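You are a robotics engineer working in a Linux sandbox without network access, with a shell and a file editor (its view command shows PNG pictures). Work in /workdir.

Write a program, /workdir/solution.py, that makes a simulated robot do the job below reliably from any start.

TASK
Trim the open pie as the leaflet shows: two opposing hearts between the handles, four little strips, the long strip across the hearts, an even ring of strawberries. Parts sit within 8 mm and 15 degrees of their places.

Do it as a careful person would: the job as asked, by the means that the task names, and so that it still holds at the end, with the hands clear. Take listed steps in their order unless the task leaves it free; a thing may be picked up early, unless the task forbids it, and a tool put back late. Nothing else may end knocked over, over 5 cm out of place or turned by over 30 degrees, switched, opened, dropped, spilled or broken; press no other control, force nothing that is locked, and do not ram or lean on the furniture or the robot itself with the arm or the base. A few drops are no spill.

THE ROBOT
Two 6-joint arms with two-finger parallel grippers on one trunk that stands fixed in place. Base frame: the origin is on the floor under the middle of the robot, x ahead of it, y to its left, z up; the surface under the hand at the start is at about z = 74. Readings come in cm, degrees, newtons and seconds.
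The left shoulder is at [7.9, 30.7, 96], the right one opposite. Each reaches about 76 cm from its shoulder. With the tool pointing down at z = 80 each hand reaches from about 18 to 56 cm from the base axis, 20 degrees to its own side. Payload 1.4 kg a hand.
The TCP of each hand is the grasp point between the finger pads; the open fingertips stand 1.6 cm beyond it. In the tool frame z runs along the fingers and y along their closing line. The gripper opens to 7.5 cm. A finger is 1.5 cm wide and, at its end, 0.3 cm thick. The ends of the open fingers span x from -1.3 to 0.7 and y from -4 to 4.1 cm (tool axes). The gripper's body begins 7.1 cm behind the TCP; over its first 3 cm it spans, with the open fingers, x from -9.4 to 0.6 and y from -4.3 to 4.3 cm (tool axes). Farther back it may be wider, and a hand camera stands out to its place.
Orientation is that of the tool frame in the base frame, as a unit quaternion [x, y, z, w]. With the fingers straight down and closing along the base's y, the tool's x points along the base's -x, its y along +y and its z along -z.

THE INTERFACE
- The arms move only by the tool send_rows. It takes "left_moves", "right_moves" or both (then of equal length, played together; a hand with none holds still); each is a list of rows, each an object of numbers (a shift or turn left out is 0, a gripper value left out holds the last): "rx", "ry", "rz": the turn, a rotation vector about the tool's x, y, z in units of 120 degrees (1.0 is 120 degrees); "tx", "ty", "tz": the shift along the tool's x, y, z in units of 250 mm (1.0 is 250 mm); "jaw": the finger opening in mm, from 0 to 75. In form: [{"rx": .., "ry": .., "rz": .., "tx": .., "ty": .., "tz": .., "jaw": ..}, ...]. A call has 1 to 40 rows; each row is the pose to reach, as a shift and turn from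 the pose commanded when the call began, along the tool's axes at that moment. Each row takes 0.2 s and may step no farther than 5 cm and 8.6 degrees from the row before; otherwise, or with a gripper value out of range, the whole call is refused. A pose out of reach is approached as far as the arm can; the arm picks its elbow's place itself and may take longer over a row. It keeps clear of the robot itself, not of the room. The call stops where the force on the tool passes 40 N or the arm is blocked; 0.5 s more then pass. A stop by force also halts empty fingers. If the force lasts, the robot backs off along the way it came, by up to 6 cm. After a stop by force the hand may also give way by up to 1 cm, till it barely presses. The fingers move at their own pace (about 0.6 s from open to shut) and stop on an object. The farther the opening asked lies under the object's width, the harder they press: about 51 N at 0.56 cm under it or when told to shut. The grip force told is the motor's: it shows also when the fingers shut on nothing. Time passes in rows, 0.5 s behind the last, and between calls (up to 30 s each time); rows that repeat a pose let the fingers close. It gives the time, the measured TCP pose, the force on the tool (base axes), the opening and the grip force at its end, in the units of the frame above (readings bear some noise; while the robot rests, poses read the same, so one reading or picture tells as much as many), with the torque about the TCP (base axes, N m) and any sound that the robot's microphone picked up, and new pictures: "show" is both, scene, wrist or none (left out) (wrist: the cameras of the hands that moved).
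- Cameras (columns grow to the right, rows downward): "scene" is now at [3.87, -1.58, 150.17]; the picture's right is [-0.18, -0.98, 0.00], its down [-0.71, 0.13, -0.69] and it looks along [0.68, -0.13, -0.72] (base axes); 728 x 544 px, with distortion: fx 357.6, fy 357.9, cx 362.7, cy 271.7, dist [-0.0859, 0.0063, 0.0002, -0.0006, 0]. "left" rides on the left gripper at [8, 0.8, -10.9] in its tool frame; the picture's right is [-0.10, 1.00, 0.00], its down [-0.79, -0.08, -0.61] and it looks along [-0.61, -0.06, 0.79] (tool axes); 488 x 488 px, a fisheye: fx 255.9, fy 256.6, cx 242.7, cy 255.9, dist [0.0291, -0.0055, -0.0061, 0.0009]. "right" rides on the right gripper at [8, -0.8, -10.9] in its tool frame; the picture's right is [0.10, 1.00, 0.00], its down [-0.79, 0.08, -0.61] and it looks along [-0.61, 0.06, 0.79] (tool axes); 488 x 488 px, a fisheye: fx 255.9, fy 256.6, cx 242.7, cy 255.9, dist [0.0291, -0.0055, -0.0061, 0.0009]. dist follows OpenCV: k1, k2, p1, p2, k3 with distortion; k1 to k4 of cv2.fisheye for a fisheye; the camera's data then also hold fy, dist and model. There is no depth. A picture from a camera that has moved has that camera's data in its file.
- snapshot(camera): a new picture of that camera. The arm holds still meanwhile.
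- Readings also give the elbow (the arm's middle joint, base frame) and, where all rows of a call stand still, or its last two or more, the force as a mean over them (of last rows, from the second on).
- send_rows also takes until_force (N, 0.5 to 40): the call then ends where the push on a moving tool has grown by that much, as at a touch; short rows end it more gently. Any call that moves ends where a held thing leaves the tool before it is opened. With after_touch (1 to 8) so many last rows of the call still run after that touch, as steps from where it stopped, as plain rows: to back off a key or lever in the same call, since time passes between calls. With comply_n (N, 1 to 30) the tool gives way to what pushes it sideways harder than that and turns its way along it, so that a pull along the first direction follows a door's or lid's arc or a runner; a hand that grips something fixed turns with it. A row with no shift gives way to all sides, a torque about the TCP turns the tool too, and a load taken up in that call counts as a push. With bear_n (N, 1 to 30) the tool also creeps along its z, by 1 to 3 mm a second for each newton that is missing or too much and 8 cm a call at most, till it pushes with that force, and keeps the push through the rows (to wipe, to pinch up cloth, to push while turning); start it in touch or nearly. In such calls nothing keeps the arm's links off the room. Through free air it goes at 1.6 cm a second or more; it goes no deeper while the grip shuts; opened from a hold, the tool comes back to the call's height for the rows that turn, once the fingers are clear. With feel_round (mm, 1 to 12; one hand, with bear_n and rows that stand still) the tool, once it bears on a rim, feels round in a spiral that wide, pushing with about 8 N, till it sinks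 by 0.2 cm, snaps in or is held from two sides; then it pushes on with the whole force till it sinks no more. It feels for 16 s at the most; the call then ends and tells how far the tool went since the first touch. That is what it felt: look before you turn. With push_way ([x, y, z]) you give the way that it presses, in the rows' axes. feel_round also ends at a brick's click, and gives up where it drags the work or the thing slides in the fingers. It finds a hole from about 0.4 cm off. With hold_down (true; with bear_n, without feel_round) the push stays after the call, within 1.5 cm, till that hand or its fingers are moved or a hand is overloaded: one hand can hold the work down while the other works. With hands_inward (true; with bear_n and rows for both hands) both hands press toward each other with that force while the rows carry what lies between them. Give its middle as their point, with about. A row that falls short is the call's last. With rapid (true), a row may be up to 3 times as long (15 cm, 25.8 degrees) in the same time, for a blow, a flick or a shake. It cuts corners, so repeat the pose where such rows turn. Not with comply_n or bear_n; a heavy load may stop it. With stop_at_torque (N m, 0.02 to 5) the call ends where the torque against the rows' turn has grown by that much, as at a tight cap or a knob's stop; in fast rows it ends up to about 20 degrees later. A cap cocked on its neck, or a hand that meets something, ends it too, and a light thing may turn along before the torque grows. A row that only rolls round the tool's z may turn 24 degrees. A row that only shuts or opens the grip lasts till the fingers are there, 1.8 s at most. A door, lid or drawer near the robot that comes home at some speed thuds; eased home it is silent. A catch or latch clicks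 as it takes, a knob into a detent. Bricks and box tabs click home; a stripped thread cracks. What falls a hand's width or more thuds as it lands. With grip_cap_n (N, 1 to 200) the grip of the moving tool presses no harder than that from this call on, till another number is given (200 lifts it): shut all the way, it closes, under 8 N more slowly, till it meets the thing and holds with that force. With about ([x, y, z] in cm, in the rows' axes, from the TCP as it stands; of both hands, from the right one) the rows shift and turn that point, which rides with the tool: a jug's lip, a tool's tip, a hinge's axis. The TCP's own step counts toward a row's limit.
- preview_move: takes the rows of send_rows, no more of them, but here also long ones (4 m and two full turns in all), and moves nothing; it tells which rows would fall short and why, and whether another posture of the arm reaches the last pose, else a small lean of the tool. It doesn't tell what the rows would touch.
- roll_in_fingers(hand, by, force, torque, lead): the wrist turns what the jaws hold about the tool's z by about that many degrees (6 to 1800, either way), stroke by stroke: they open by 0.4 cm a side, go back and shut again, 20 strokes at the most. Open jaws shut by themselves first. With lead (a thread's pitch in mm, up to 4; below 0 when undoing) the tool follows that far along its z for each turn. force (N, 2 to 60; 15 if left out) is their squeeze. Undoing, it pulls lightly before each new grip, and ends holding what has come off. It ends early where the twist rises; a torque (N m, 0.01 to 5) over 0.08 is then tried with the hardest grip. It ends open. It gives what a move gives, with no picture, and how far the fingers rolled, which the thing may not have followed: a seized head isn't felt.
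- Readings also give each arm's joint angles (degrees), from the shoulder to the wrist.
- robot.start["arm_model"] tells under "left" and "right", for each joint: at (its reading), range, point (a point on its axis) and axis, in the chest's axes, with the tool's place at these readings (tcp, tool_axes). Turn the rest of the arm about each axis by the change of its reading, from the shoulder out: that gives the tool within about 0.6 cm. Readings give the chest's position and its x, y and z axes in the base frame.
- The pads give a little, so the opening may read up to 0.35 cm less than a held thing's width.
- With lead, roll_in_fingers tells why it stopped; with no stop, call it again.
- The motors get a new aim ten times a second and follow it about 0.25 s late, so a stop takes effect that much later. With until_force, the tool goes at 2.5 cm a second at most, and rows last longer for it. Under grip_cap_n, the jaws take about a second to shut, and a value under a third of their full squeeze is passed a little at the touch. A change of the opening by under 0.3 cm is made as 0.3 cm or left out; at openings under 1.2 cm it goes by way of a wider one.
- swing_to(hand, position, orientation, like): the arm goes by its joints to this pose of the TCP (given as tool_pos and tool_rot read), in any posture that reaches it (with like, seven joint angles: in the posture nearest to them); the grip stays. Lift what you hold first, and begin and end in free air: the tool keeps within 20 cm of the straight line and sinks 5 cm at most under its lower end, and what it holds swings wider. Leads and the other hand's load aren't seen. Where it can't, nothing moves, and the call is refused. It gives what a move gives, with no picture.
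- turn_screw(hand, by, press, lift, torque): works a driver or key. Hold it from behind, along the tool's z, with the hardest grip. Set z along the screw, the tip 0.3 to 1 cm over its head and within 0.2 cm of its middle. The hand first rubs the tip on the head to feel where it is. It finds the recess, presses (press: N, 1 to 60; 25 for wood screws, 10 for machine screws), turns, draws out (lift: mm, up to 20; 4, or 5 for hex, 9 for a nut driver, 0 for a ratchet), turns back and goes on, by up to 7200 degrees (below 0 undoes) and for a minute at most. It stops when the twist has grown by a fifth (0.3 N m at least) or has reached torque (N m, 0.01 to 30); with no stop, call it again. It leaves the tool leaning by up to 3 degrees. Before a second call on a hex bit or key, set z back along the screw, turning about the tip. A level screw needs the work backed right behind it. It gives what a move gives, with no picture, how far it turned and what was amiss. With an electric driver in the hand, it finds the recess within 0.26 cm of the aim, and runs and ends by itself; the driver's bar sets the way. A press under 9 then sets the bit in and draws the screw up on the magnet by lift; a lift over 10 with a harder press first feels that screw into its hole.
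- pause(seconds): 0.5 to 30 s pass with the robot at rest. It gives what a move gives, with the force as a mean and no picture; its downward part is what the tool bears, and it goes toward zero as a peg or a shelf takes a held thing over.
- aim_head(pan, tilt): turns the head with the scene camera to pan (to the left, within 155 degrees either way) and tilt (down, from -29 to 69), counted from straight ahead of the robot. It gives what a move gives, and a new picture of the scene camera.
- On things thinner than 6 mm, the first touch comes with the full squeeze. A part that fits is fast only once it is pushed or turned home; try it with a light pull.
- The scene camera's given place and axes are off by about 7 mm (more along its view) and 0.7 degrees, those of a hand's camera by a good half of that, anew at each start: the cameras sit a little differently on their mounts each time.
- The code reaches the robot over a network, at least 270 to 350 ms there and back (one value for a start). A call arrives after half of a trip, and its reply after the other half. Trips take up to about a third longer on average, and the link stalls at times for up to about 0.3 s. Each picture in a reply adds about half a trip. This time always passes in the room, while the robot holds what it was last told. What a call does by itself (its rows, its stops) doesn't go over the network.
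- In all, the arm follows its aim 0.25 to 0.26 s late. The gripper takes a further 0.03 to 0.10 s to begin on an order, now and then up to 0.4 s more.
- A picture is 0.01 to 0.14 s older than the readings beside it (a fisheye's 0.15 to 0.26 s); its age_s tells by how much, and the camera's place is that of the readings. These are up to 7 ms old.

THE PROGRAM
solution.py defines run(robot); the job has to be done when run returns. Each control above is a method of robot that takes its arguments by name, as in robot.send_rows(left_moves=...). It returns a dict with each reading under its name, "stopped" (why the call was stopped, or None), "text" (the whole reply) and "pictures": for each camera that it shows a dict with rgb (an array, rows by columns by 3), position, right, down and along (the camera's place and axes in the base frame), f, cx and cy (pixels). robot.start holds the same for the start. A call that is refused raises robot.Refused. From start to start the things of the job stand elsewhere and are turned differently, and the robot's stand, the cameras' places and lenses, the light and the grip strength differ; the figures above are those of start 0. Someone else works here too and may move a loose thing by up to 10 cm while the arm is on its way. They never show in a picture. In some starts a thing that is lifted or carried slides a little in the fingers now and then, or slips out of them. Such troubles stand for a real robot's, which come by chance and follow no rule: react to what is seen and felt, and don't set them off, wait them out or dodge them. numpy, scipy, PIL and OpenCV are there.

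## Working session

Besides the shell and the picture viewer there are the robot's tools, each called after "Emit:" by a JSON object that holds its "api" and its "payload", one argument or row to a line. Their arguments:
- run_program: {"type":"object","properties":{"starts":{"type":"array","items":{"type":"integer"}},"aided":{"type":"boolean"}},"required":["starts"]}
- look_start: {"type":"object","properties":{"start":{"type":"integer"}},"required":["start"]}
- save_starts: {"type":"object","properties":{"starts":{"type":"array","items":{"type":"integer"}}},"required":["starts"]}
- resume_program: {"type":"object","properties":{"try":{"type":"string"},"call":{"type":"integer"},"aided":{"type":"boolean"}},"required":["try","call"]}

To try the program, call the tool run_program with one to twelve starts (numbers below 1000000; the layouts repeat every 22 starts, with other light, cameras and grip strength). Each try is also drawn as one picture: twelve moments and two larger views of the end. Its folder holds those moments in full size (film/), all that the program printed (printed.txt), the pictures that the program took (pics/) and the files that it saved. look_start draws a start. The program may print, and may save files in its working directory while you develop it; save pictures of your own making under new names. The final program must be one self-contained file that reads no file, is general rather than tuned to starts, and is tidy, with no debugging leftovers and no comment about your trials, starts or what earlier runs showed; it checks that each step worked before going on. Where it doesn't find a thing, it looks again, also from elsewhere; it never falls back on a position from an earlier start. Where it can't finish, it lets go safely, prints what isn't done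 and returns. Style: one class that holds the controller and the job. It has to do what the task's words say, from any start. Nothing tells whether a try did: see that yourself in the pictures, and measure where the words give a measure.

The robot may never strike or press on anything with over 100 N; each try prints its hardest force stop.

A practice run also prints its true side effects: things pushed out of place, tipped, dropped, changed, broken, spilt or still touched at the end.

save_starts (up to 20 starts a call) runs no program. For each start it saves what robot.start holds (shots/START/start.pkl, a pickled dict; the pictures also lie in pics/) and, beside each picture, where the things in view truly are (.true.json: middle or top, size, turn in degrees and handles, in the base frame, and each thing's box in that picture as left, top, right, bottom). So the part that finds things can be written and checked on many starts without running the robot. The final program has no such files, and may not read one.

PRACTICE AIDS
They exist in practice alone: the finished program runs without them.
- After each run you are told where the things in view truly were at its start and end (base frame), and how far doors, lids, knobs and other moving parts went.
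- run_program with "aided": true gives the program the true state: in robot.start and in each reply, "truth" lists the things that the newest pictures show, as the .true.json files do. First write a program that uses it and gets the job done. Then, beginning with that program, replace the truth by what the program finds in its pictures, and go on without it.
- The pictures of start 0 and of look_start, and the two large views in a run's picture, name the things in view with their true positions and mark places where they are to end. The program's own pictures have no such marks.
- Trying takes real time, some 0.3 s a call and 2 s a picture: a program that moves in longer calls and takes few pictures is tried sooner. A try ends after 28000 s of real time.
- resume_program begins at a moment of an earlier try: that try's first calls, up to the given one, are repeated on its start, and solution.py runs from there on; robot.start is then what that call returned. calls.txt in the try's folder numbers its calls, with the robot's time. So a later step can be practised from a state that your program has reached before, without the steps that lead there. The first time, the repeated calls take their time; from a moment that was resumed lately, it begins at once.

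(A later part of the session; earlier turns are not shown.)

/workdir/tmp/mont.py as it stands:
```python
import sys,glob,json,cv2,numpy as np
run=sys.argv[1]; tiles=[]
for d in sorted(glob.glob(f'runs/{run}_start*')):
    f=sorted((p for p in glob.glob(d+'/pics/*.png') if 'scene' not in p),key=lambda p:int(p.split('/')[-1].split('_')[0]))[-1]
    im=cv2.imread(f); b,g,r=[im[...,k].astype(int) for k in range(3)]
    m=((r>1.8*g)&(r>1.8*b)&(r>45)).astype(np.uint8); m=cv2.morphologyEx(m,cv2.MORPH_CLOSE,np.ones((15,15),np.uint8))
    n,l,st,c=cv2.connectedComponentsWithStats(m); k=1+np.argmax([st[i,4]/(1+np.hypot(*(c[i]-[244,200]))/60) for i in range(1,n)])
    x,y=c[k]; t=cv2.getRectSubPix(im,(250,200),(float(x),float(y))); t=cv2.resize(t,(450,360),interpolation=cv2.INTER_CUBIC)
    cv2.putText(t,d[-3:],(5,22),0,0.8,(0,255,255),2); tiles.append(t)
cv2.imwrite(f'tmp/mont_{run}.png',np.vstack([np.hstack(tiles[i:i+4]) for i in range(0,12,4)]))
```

View /workdir/tmp/mont_050.png

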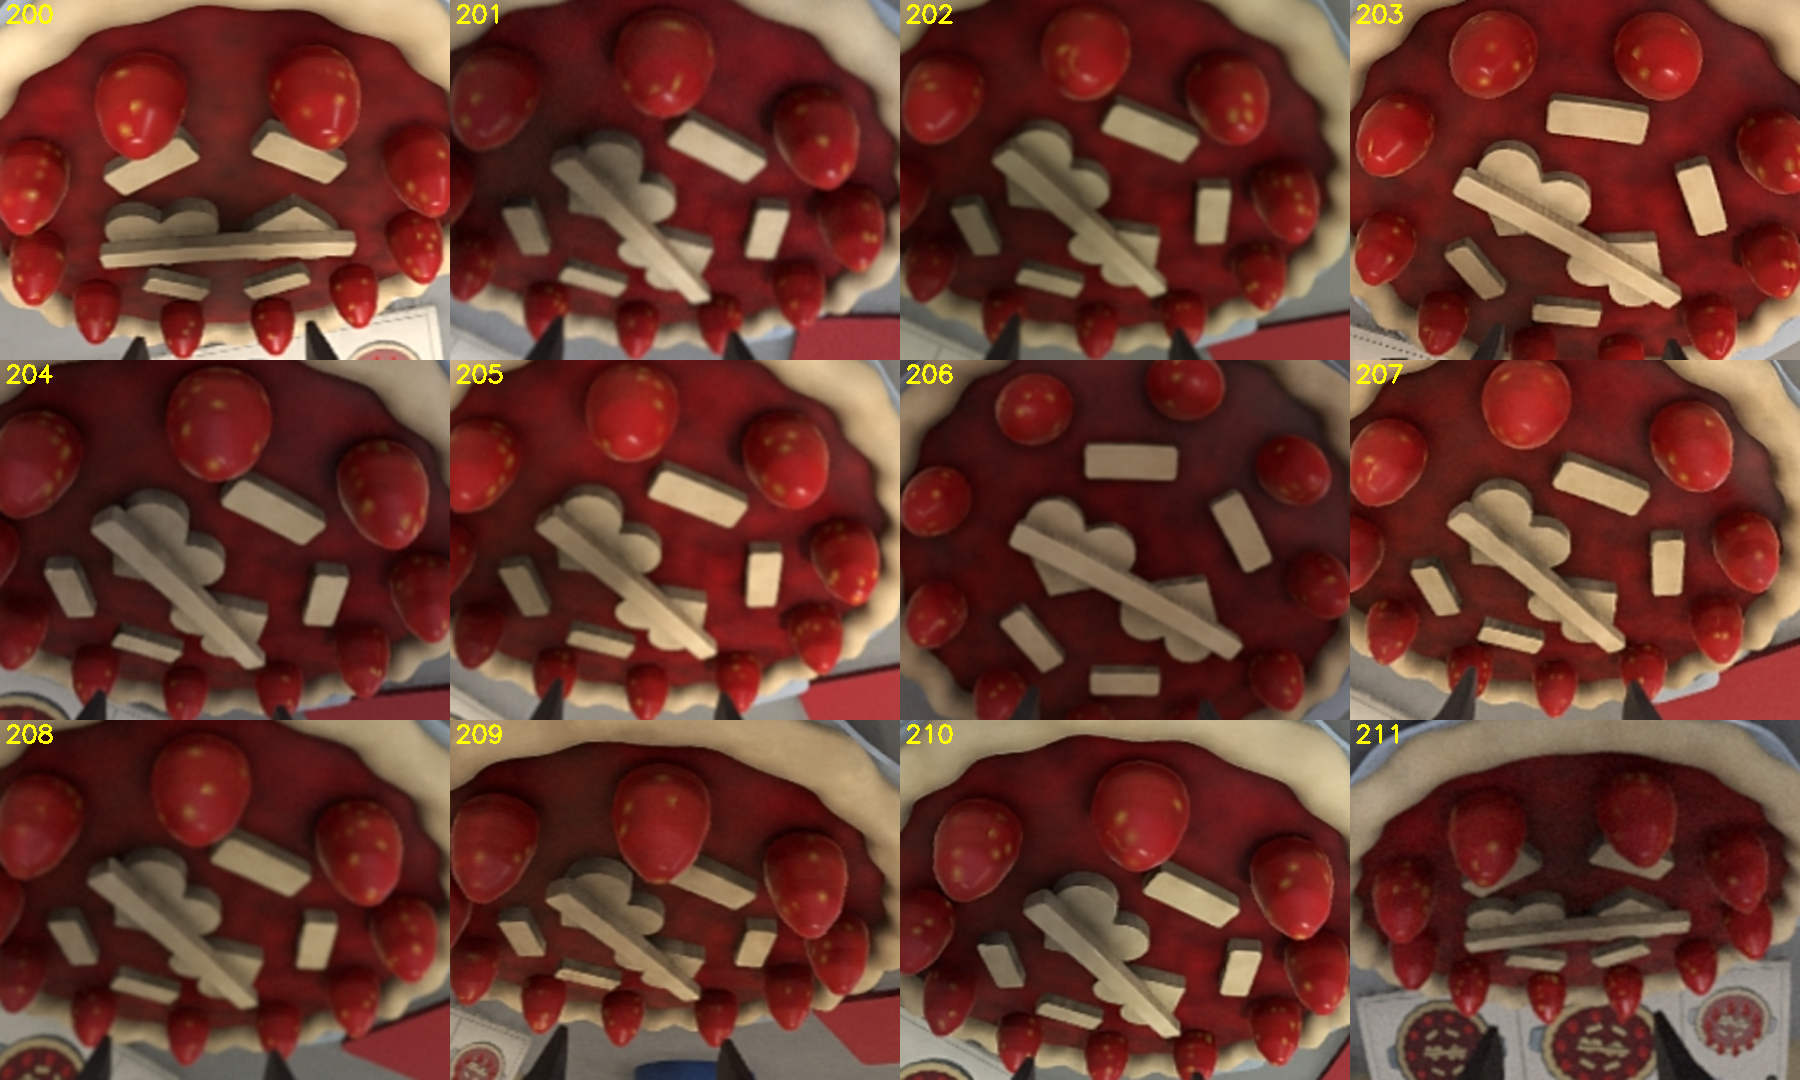

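```bash
cd /workdir && for s in 201 208; do echo == $s; grep -n -i -E "block|stop" runs/050_start$s/calls.txt | cut -c1-220 | head -5; done; head -3 runs/050_start201/calls.txt | cut -c1-200; cat src/p3_move.py
```

```text
== 201
== 208
1 1.3 s swing_to
2 2.6 s swing_to
3 4.0 s aim_head

    # ---- Moving ----

    def call(self, control, **arguments):
        """Use one of the robot's controls, and keep its readings."""
        before = {hand: self.joints(hand)[0] for hand in HANDS}
        self.reading = getattr(self.robot, control)(**arguments)
        for hand, arm in self.arms.items():
            arm.lean = np.clip(arm.lean + (self.joints(hand)[0] - before[hand]) / BACKLASH, -1, 1)

    def swing(self, hand, q):
        """Go by the robot's own means. After that it is known which pose the next rows count from."""
        pose = shift(arm_base(hand)) @ forward(q)
        self.call("swing_to", hand=hand, position=pose[:3, 3].tolist(),
                  orientation=Rotation.from_matrix(pose[:3, :3]).as_quat().tolist())
        self.arms[hand].command, self.arms[hand].in_step = q, not self.reading["stopped"]

    def with_lead(self, hand, path, push):
        """What to ask of the joints so that they follow a path in spite of their friction and of a push
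        that the tool is to exert. Also gives the way in which each joint moves last, if it clearly does."""
        arm, steps = self.arms[hand], np.diff(path, axis=0)
        ways = np.sign(steps) * (abs(steps) > 0.002) * (np.ptp(path, axis=0) > 0.08)
        ways[0] = ways[1]
        levers = (forward(path[-1] + np.eye(6))[:, :3, 3] - forward(path[-1])[:3, 3]) * np.degrees(0.01)
        middle = arm.sag + levers @ push / STIFFNESS
        lead, last, asked = arm.command - path[0], np.zeros(6), []
        for q, way in zip(path[1:], ways):
            last = np.where(way == 0, last, way)
            wanted = np.where(last == 0, np.clip(lead, middle - arm.lag, middle + arm.lag), middle + last * arm.lag)
            lead = lead + np.clip(wanted - lead, -0.75, 0.75)
            asked.append(q + lead)
        return np.array(asked), last * (last * (path[-1] - path[len(path) // 2]) > 0.1)

    def send(self, paths, jaw=None, look=False, pace=1.0, pushes=None):
        """Lead the arms along paths of joint readings, easing in and out."""
        paths = {hand: np.vstack([self.joints(hand), path]) for hand, path in paths.items()}
        steps = np.array([unrigid(inverse(forward(path[:-1])) @ forward(path[1:])) for path in paths.values()])
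        turns = np.array([abs(np.diff(path, axis=0)).max(1) for path in paths.values()])
        effort = np.max([length(steps[..., :3]) / 2.8, length(steps[..., 3:]) / 5.8, turns / 8.0], (0, 1)) / pace
        run = np.r_[0, np.cumsum(effort + 1e-6)]
        legs = int(run[-1] / 20) + 1
        count = int(run[-1] / legs) + 3
        speed = np.r_[0, 0, np.minimum(np.minimum(np.arange(count), np.arange(count)[::-1]) + 1, 3), 0]
        for leg in range(legs):
            pictured = look and leg == legs - 1
            at = (leg + np.cumsum(np.r_[speed, [0] * pictured]) / speed.sum()) * run[-1] / legs
            moves, asked, ways = {}, {}, {}
            for hand, path in paths.items():
                part = np.transpose([np.interp(at, run, joint) for joint in path.T])
                asked[hand], ways[hand] = self.with_lead(hand, part, pushes[hand] if pushes else np.zeros(3))
                rows = unrigid(inverse(forward(self.arms[hand].command)) @ forward(asked[hand])) / ROW_UNITS
                grip = {} if jaw is None else {"jaw": 10.0 * jaw}
                moves[hand + "_moves"] = [dict(zip(ROW_KEYS, row.tolist()), **grip) for row in rows]
            self.call("send_rows", **moves, show="wrist" if pictured else "none")
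            for hand in paths:
                self.note_arrival(hand, asked[hand][-1], ways[hand] * (pushes is None))
            if self.mishap():
                raise Trouble(self.mishap())
        for hand in paths if look else ():
            self.study(self.make_view(hand, self.reading["pictures"][hand]))

    def mishap(self):
        return self.reading["stopped"] or "out of reach" in self.reading["text"] and "a pose was out of reach"

    def note_arrival(self, hand, asked, way):
        """Keep track of the commanded pose, and learn how far the joints trail it."""
        arm, q = self.arms[hand], self.joints(hand)
        arm.command, arm.parked = asked, False
        if self.mishap():
            arm.command, arm.in_step = q + arm.sag, False
        elif q[2] > 20:
            error = np.clip(asked - q - arm.sag - way * arm.lag, -0.4, 0.4) * (way != 0)
            arm.sag += 0.2 * error
            arm.lag = np.clip(arm.lag + 0.1 * error * way, 0.5 * FRICTION_LAG, 2.5 * FRICTION_LAG)

    def set_jaw(self, hand, opening):
        self.call("send_rows", **{hand + "_moves": [{"jaw": 10.0 * min(opening, 7.5)}] * 2}, show="none")
        self.note_arrival(hand, self.arms[hand].command, np.zeros(6))

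    def feels_grip(self, hand, least):
        """Whether the fingers press with this force. Where one reading leaves a doubt, up to three are taken."""
        forces = [self.reading[hand + "_grip_force"]]
        while len(forces) < 3 and abs(np.mean(forces) - least) < 0.3:
            self.call("pause", seconds=0.5)
            forces.append(self.reading[hand + "_grip_force"])
        return np.mean(forces) > least

    def pinch(self, hand, hold):
        """Take hold of soft food: one shortest step from just beside it, and from a little nearer if that is loose.

        Fingers that are held back from the opening asked press on, so less is asked than the step that they make.
        If they press hard before that step, the thing does not lie between them as it should.
        """
        for attempt in range(4):
            if attempt:
                self.set_jaw(hand, hold.jaw)
            self.set_jaw(hand, max(hold.width - 0.12 - 0.07 * attempt, 1.035 - 0.02 * attempt) + JAW_STEP)
            if self.reading[hand + "_grip_force"] > 3.0:
                break
            start = self.jaw(hand)
            rounded_up = start - NARROW > 0.6 * JAW_STEP
            self.set_jaw(hand, max(start - 0.72 * JAW_STEP, NARROW) if rounded_up else start - JAW_STEP + 0.03)
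            self.call("pause", seconds=0.5)
            if self.feels_grip(hand, 0.85):
                return True
        return False

    def line(self, hand, pose):
        """The joints' path for a straight move to a pose."""
        start, parts = self.tool_pose(hand), np.linspace(0, 1, 9)[1:, None]
        path = self.joints_for(hand, start @ rigid(parts * unrigid(inverse(start) @ pose)))
        swivel = path[-1, 0] - self.joints(hand)[0]
        path[:, 0] += parts[:, 0] * BACKLASH * (np.sign(swivel) - self.arms[hand].lean) * (abs(swivel) > 0.08)
        return np.clip(path, JOINT_LOW - 2, JOINT_HIGH + 2)

    def reach(self, hand, pose, **options):
        self.send({hand: self.line(hand, pose)}, pace=0.5, **options)

    def settle(self, hand, pose):
        """Go straight to a pose, and make up for what the joints fall short by."""
        for within in (0.18, 0.2, 0.25, 0.3):
            self.reach(hand, pose)
            miss = self.tool_pose(hand)[:3, 3] - pose[:3, 3]
            if length(miss) < within:
                break
        if length(miss / [0.6, 0.6, 1.0]) > 1:
            raise Trouble("the hand fell short of its aim")

    def come_down(self, hand, target, above):
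        """Stop just short of a pose until the hand's camera confirms the aim, then go down to it."""
        for _ in range(3):
            self.reach(hand, backed(target(), above), look=True)
            if length(self.tool_pose(hand)[:2, 3] - backed(target(), above)[:2, 3]) < 0.4:
                break
        self.settle(hand, target())

    def hover(self, hand, pose, **options):
        self.travel(hand, self.joints_for(hand, backed(pose, HOVER)), look=True, **options)

    def rise(self, hand, **options):
        self.reach(hand, backed(self.tool_pose(hand), HOVER), **options)

    def travel(self, hand, q, **options):
        """Go to other joint readings, in an arc that is high enough to clear what lies between."""
        arm = self.arms[hand]
        if not arm.in_step:
            with contextlib.suppress(self.robot.Refused):
                self.swing(hand, self.joints(hand))
        points = np.vstack(hand_points(max(self.jaw(hand), options.get("jaw", 0.0))))
        if arm.held:
            points = np.vstack([points, apply(arm.held.seat, SHAPES[arm.held.thing.kind])])
        heights, parts = self.heights()[-1], np.linspace(0, 1, 25)[1:, None]
        straight = self.joints(hand) + parts * (np.clip(q, JOINT_LOW, JOINT_HIGH) - self.joints(hand))
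        arc = np.minimum(1.5 * np.sin(np.pi * parts), 1) * [0, -1, 0, 0, 0, 0]

        def risk(lift):
            room = clearance(apply(self.tool_pose(hand, straight + lift * arc), points), heights)
            return np.sum(np.maximum(2.0 - room, 0) ** 2) + 0.3 * lift

        self.send({hand: straight + min((0, 2, 4, 7, 10, 14, 19, 25), key=risk) * arc}, **options)

    def park(self, hands=HANDS):
        for hand in hands:
            arm, q = self.arms[hand], PARKED * [SIDE[hand], 1, 1, 1, 1, 1]
            if self.looks == 0:
                self.swing(hand, q)
            elif not arm.parked:
                self.travel(hand, q)
            arm.parked = True

    def make_way_for(self, hand):
        self.park(other for other in HANDS if other != hand)

    # ---- Looking about ----

    def survey(self, pan, tilt):
        self.park()
        self.call("aim_head", pan=pan, tilt=tilt)
        self.spread[self.head, self.head] += (0.15 * HEAD_SPREAD) ** 2
        view = self.make_view("scene", self.reading["pictures"]["scene"])
        self.study(view)
        return view

    def look_at(self, hand, spot, twist=0.0):
        """Take a close picture of a spot from a safe height."""
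        aside, tilt, distance = combinations([0, -20, 20, -45, 45], np.arange(-20, 55, 7), [10, 13, 16, 20, 25, 32, 40])
        heading = bearing(spot - arm_base(hand)) + twist + aside
        tools = shift(spot) @ hand_turn(heading, tilt) @ shift(np.c_[0 * tilt - 1.5, 0 * tilt, -distance])
        costs = self.awkwardness(hand, tools) + distance / 8 + abs(aside) / 40
        costs[clearance(apply(tools, np.vstack(hand_points(4.0))), np.maximum(self.heights()[-1], CRUST)) < 4] = np.inf
        if np.isfinite(costs.min()):
            self.make_way_for(hand)
            self.attempt(self.travel, hand, self.joints_for(hand, tools[np.argmin(costs)]), jaw=5.0, look=True)

    @staticmethod
    def reaches(spots):
        """How far out each arm has to reach for these spots."""
        return [length((spots - arm_base(hand))[..., :2]) for hand in HANDS]

    def nearer_hand(self, spot):
        return HANDS[np.argmin(self.reaches(spot))]

    def look_closely(self, things, twists=(0.0, 40.0)):
        for thing in [thing for thing in things if thing.origin is not None][:3]:
            for twist in twists:
                self.look_at(self.nearer_hand(self.position(thing)), self.position(thing), twist)

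    def missing(self):
        return [thing for thing in (self.pie, *self.parts) if thing.lost]

    def search(self):
        """Seek the lost things: where they were last, then from the head, then all over the table."""
        self.look_closely(self.missing(), twists=[0.0])
        for aim in HEAD_AIMS:
            if self.missing():
                self.survey(*aim)
        for thing in self.missing():
            thing.sought = True
        self.look_closely(self.missing(), twists=[45.0, -45.0])
        for y, x in zip(*combinations(np.arange(-70.0, 45.0, 22.0), [40.0, 62.0])):
            spot = np.array([x, y, BOARD])
            if self.missing() and self.table[cells(spot)]:
                self.look_at(self.nearer_hand(spot), spot)

    def keep_track(self):
        """Whatever has gone missing may now be in the way, so it is sought at once."""
        if not all(thing.sought for thing in self.missing()):
            self.search()

    def get_bearings(self, pan, tilt):
        """Map the table, and let each hand's camera see the things from several sides to learn its errors."""
        self.park()
        self.call("aim_head", pan=pan, tilt=tilt)
        view = self.make_view("scene", self.reading["pictures"]["scene"])
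        self.map_table(view)
        self.study(view)
        if self.pie.lost:
            self.search()
        if self.pie.lost:
            raise Trouble("the pie was not found")
        for hand in HANDS:
            spots = [self.position(self.pie) + [0, 0, FILLING - TABLE]]
            others = [self.position(part) for part in self.resting() if self.nearer_hand(self.position(part)) == hand]
            for twist in (0.0, 45.0, -45.0, 0.0, 30.0):
                self.look_at(hand, spots[-1], twist)
                spots.append(max(others + spots[:1], key=lambda spot: length(spot - np.array(spots)).min()))
        self.map_table(self.survey(pan, tilt))
```

```bash
cd /workdir && sed -e 's/(250,200)/(380,300)/; s/mont_{run}/wide_{run}/' tmp/mont.py > tmp/wide.py && python tmp/wide.py 050; for s in 201 208; do echo == $s; grep -n swing_to runs/050_start$s/calls.txt | cut -d: -f2 | tr '\n' ';'; echo; grep aim_head runs/050_start$s/calls.txt | tr '\n' ';'; echo; done; for s in 147 152 153 165; do echo == $s; grep -n -B3 -A1 STOPPED runs/049_start$s/log.txt | cut -c1-170 | head -12; done
```

```text
== 201
1 1.3 s swing_to;2 2.6 s swing_to;73 223.6 s swing_to;76 232.7 s swing_to;115 324.1 s swing_to;
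3 4.0 s aim_head;18 77.3 s aim_head;48 162.1 s aim_head;78 239.6 s aim_head;406 1057.7 s aim_head;
== 208
1 1.2 s swing_to;2 2.8 s swing_to;102 295.9 s swing_to;105 306.6 s swing_to;133 379.8 s swing_to;136 390.7 s swing_to;279 778.1 s swing_to;301 833.1 s swing_to;
3 4.3 s aim_head;18 79.1 s aim_head;108 316.5 s aim_head;139 400.4 s aim_head;168 481.5 s aim_head;196 559.4 s aim_head;223 634.9 s aim_head;252 713.9 s aim_head;651 1734.8 s aim_head;
== 147
100-108 324.5    look left pick 0.1s cam [-0.04  0.03 -0.14  0.23  0.1  -0.05] seen 7 
101-109 327.3    look left pick 0.1s cam [ 0.02  0.01 -0.03 -0.02 -0.06 -0.04] seen 5 
102-110 329.6      settled [-0.01 -0.09 -0.02]
103:118 340.6 STOPPED stopped in row 2 (left hand): the held thing left the tool; the commanded pose is now the measured one
104-119 342.0      grip True w4.30 446/1 416/10 (416/11) 498/0 436/0 409/15 (409/16)
== 152
130-144 425.5    look left pick 0.1s cam [ 0.1   0.09  0.01 -0.11  0.05 -0.  ] seen 6 
131-145 428.2    look left pick 0.0s cam [ 0.03  0.05 -0.03 -0.07  0.1  -0.01] seen 4 
132-146 430.6      settled [ 0.04 -0.03  0.12]
133:154 442.0 STOPPED stopped in row 2 (left hand): the held thing left the tool; the commanded pose is now the measured one
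134-155 443.4      grip True w4.30 446/1 416/8 (418/8) 496/0 436/0 410/11 (410/15)
== 153
103-120 338.0    look left pick 0.1s cam [-0.02  0.07 -0.02 -0.02  0.09  0.04] seen 10 pie
104-121 340.7    look left pick 0.1s cam [-0.04  0.03 -0.02 -0.04 -0.03  0.14] seen 9 
105-122 342.7      settled [0.   0.06 0.03]
106:128 350.9 STOPPED stopped in row 2 (left hand): the held thing left the tool; the commanded pose is now the measured one
107-129 352.2      grip True w4.30 450/1 420/8 (420/4) 498/1 438/1 411/14 (411/12)
== 165
142-161 479.4    look left pick 0.1s cam [-0.01  0.12 -0.01  0.12 -0.09 -0.16] seen 10 
143-162 482.1    look left pick 0.1s cam [-0.03  0.02  0.02  0.09 -0.11 -0.01] seen 7 
144-163 484.3      settled [-0.12 -0.02 -0.13]
145:165 486.9 STOPPED stopped in row 2 (left hand): the held thing left the tool; the commanded pose is now the measured one
146-168 490.8      grip True w4.30 449/0 423/9 (423/8)
```

View /workdir/tmp/wide_050.png

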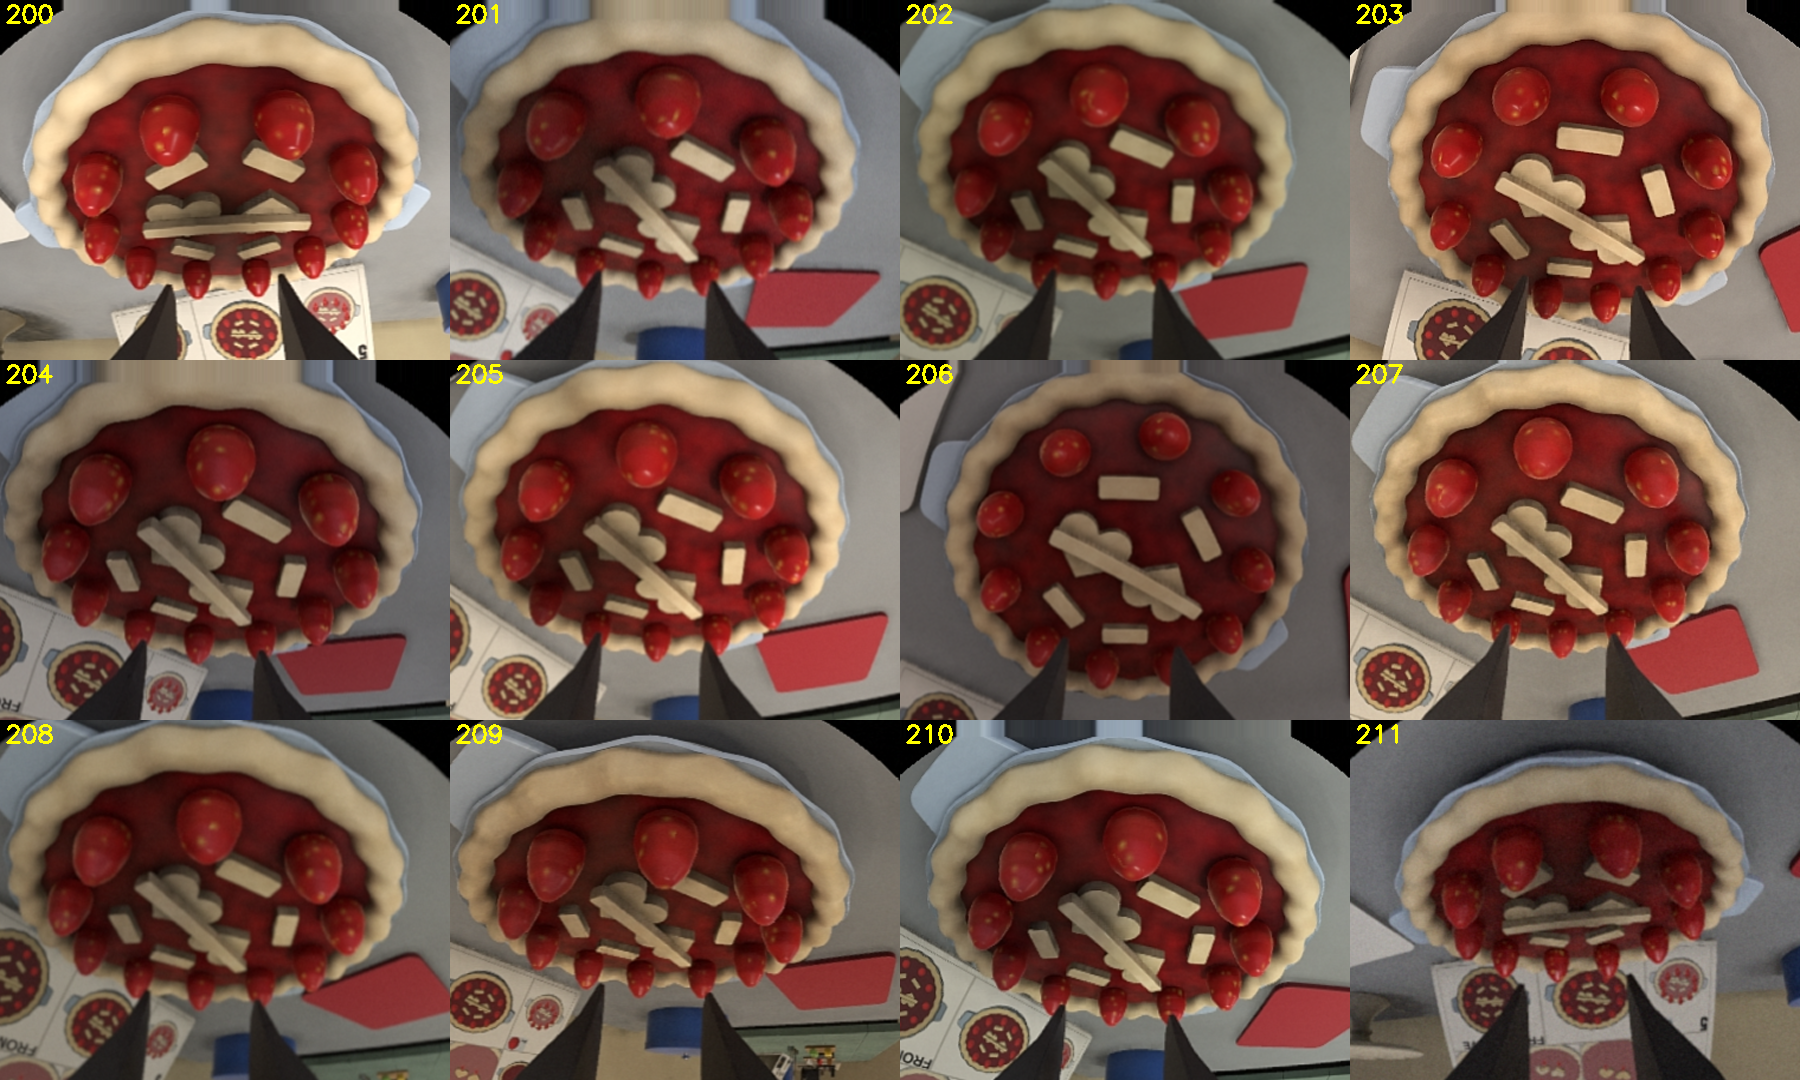

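```bash
cd /workdir && python - <<'EOF'
import ast,re,collections
s=open('solution.py').read(); t=ast.parse(s)
names=[]
for n in ast.walk(t):
    if isinstance(n,(ast.FunctionDef,ast.ClassDef)): names.append(n.name)
for n in t.body:
    if isinstance(n,ast.Assign): names+=[x.id for tg in n.targets for x in ast.walk(tg) if isinstance(x,ast.Name)]
    if isinstance(n,(ast.Import,ast.ImportFrom)): names+=[a.asname or a.name for a in n.names]
print('unused:',[n for n in set(names) if len(re.findall(r'\b'+n+r'\b',s))<2 and not n.startswith('__')])
print('classes:',[n.name for n in t.body if isinstance(n,ast.ClassDef)])
print('prints:',[l.strip() for l in s.splitlines() if 'print(' in l])
print('file io:',re.findall(r'\b(?:open|imread|imwrite|load|save)\(',s))
EOF
```

```text
unused: []
classes: ['Record', 'Trouble', 'PieTrimmer']
prints: ['print("Trouble:", trouble)', 'print("Trouble:", trouble)', 'print("Not done: " + ", ".join(DESIGN[index][0] for index in left) if left else "The pie is trimmed.")']
file io: []
```

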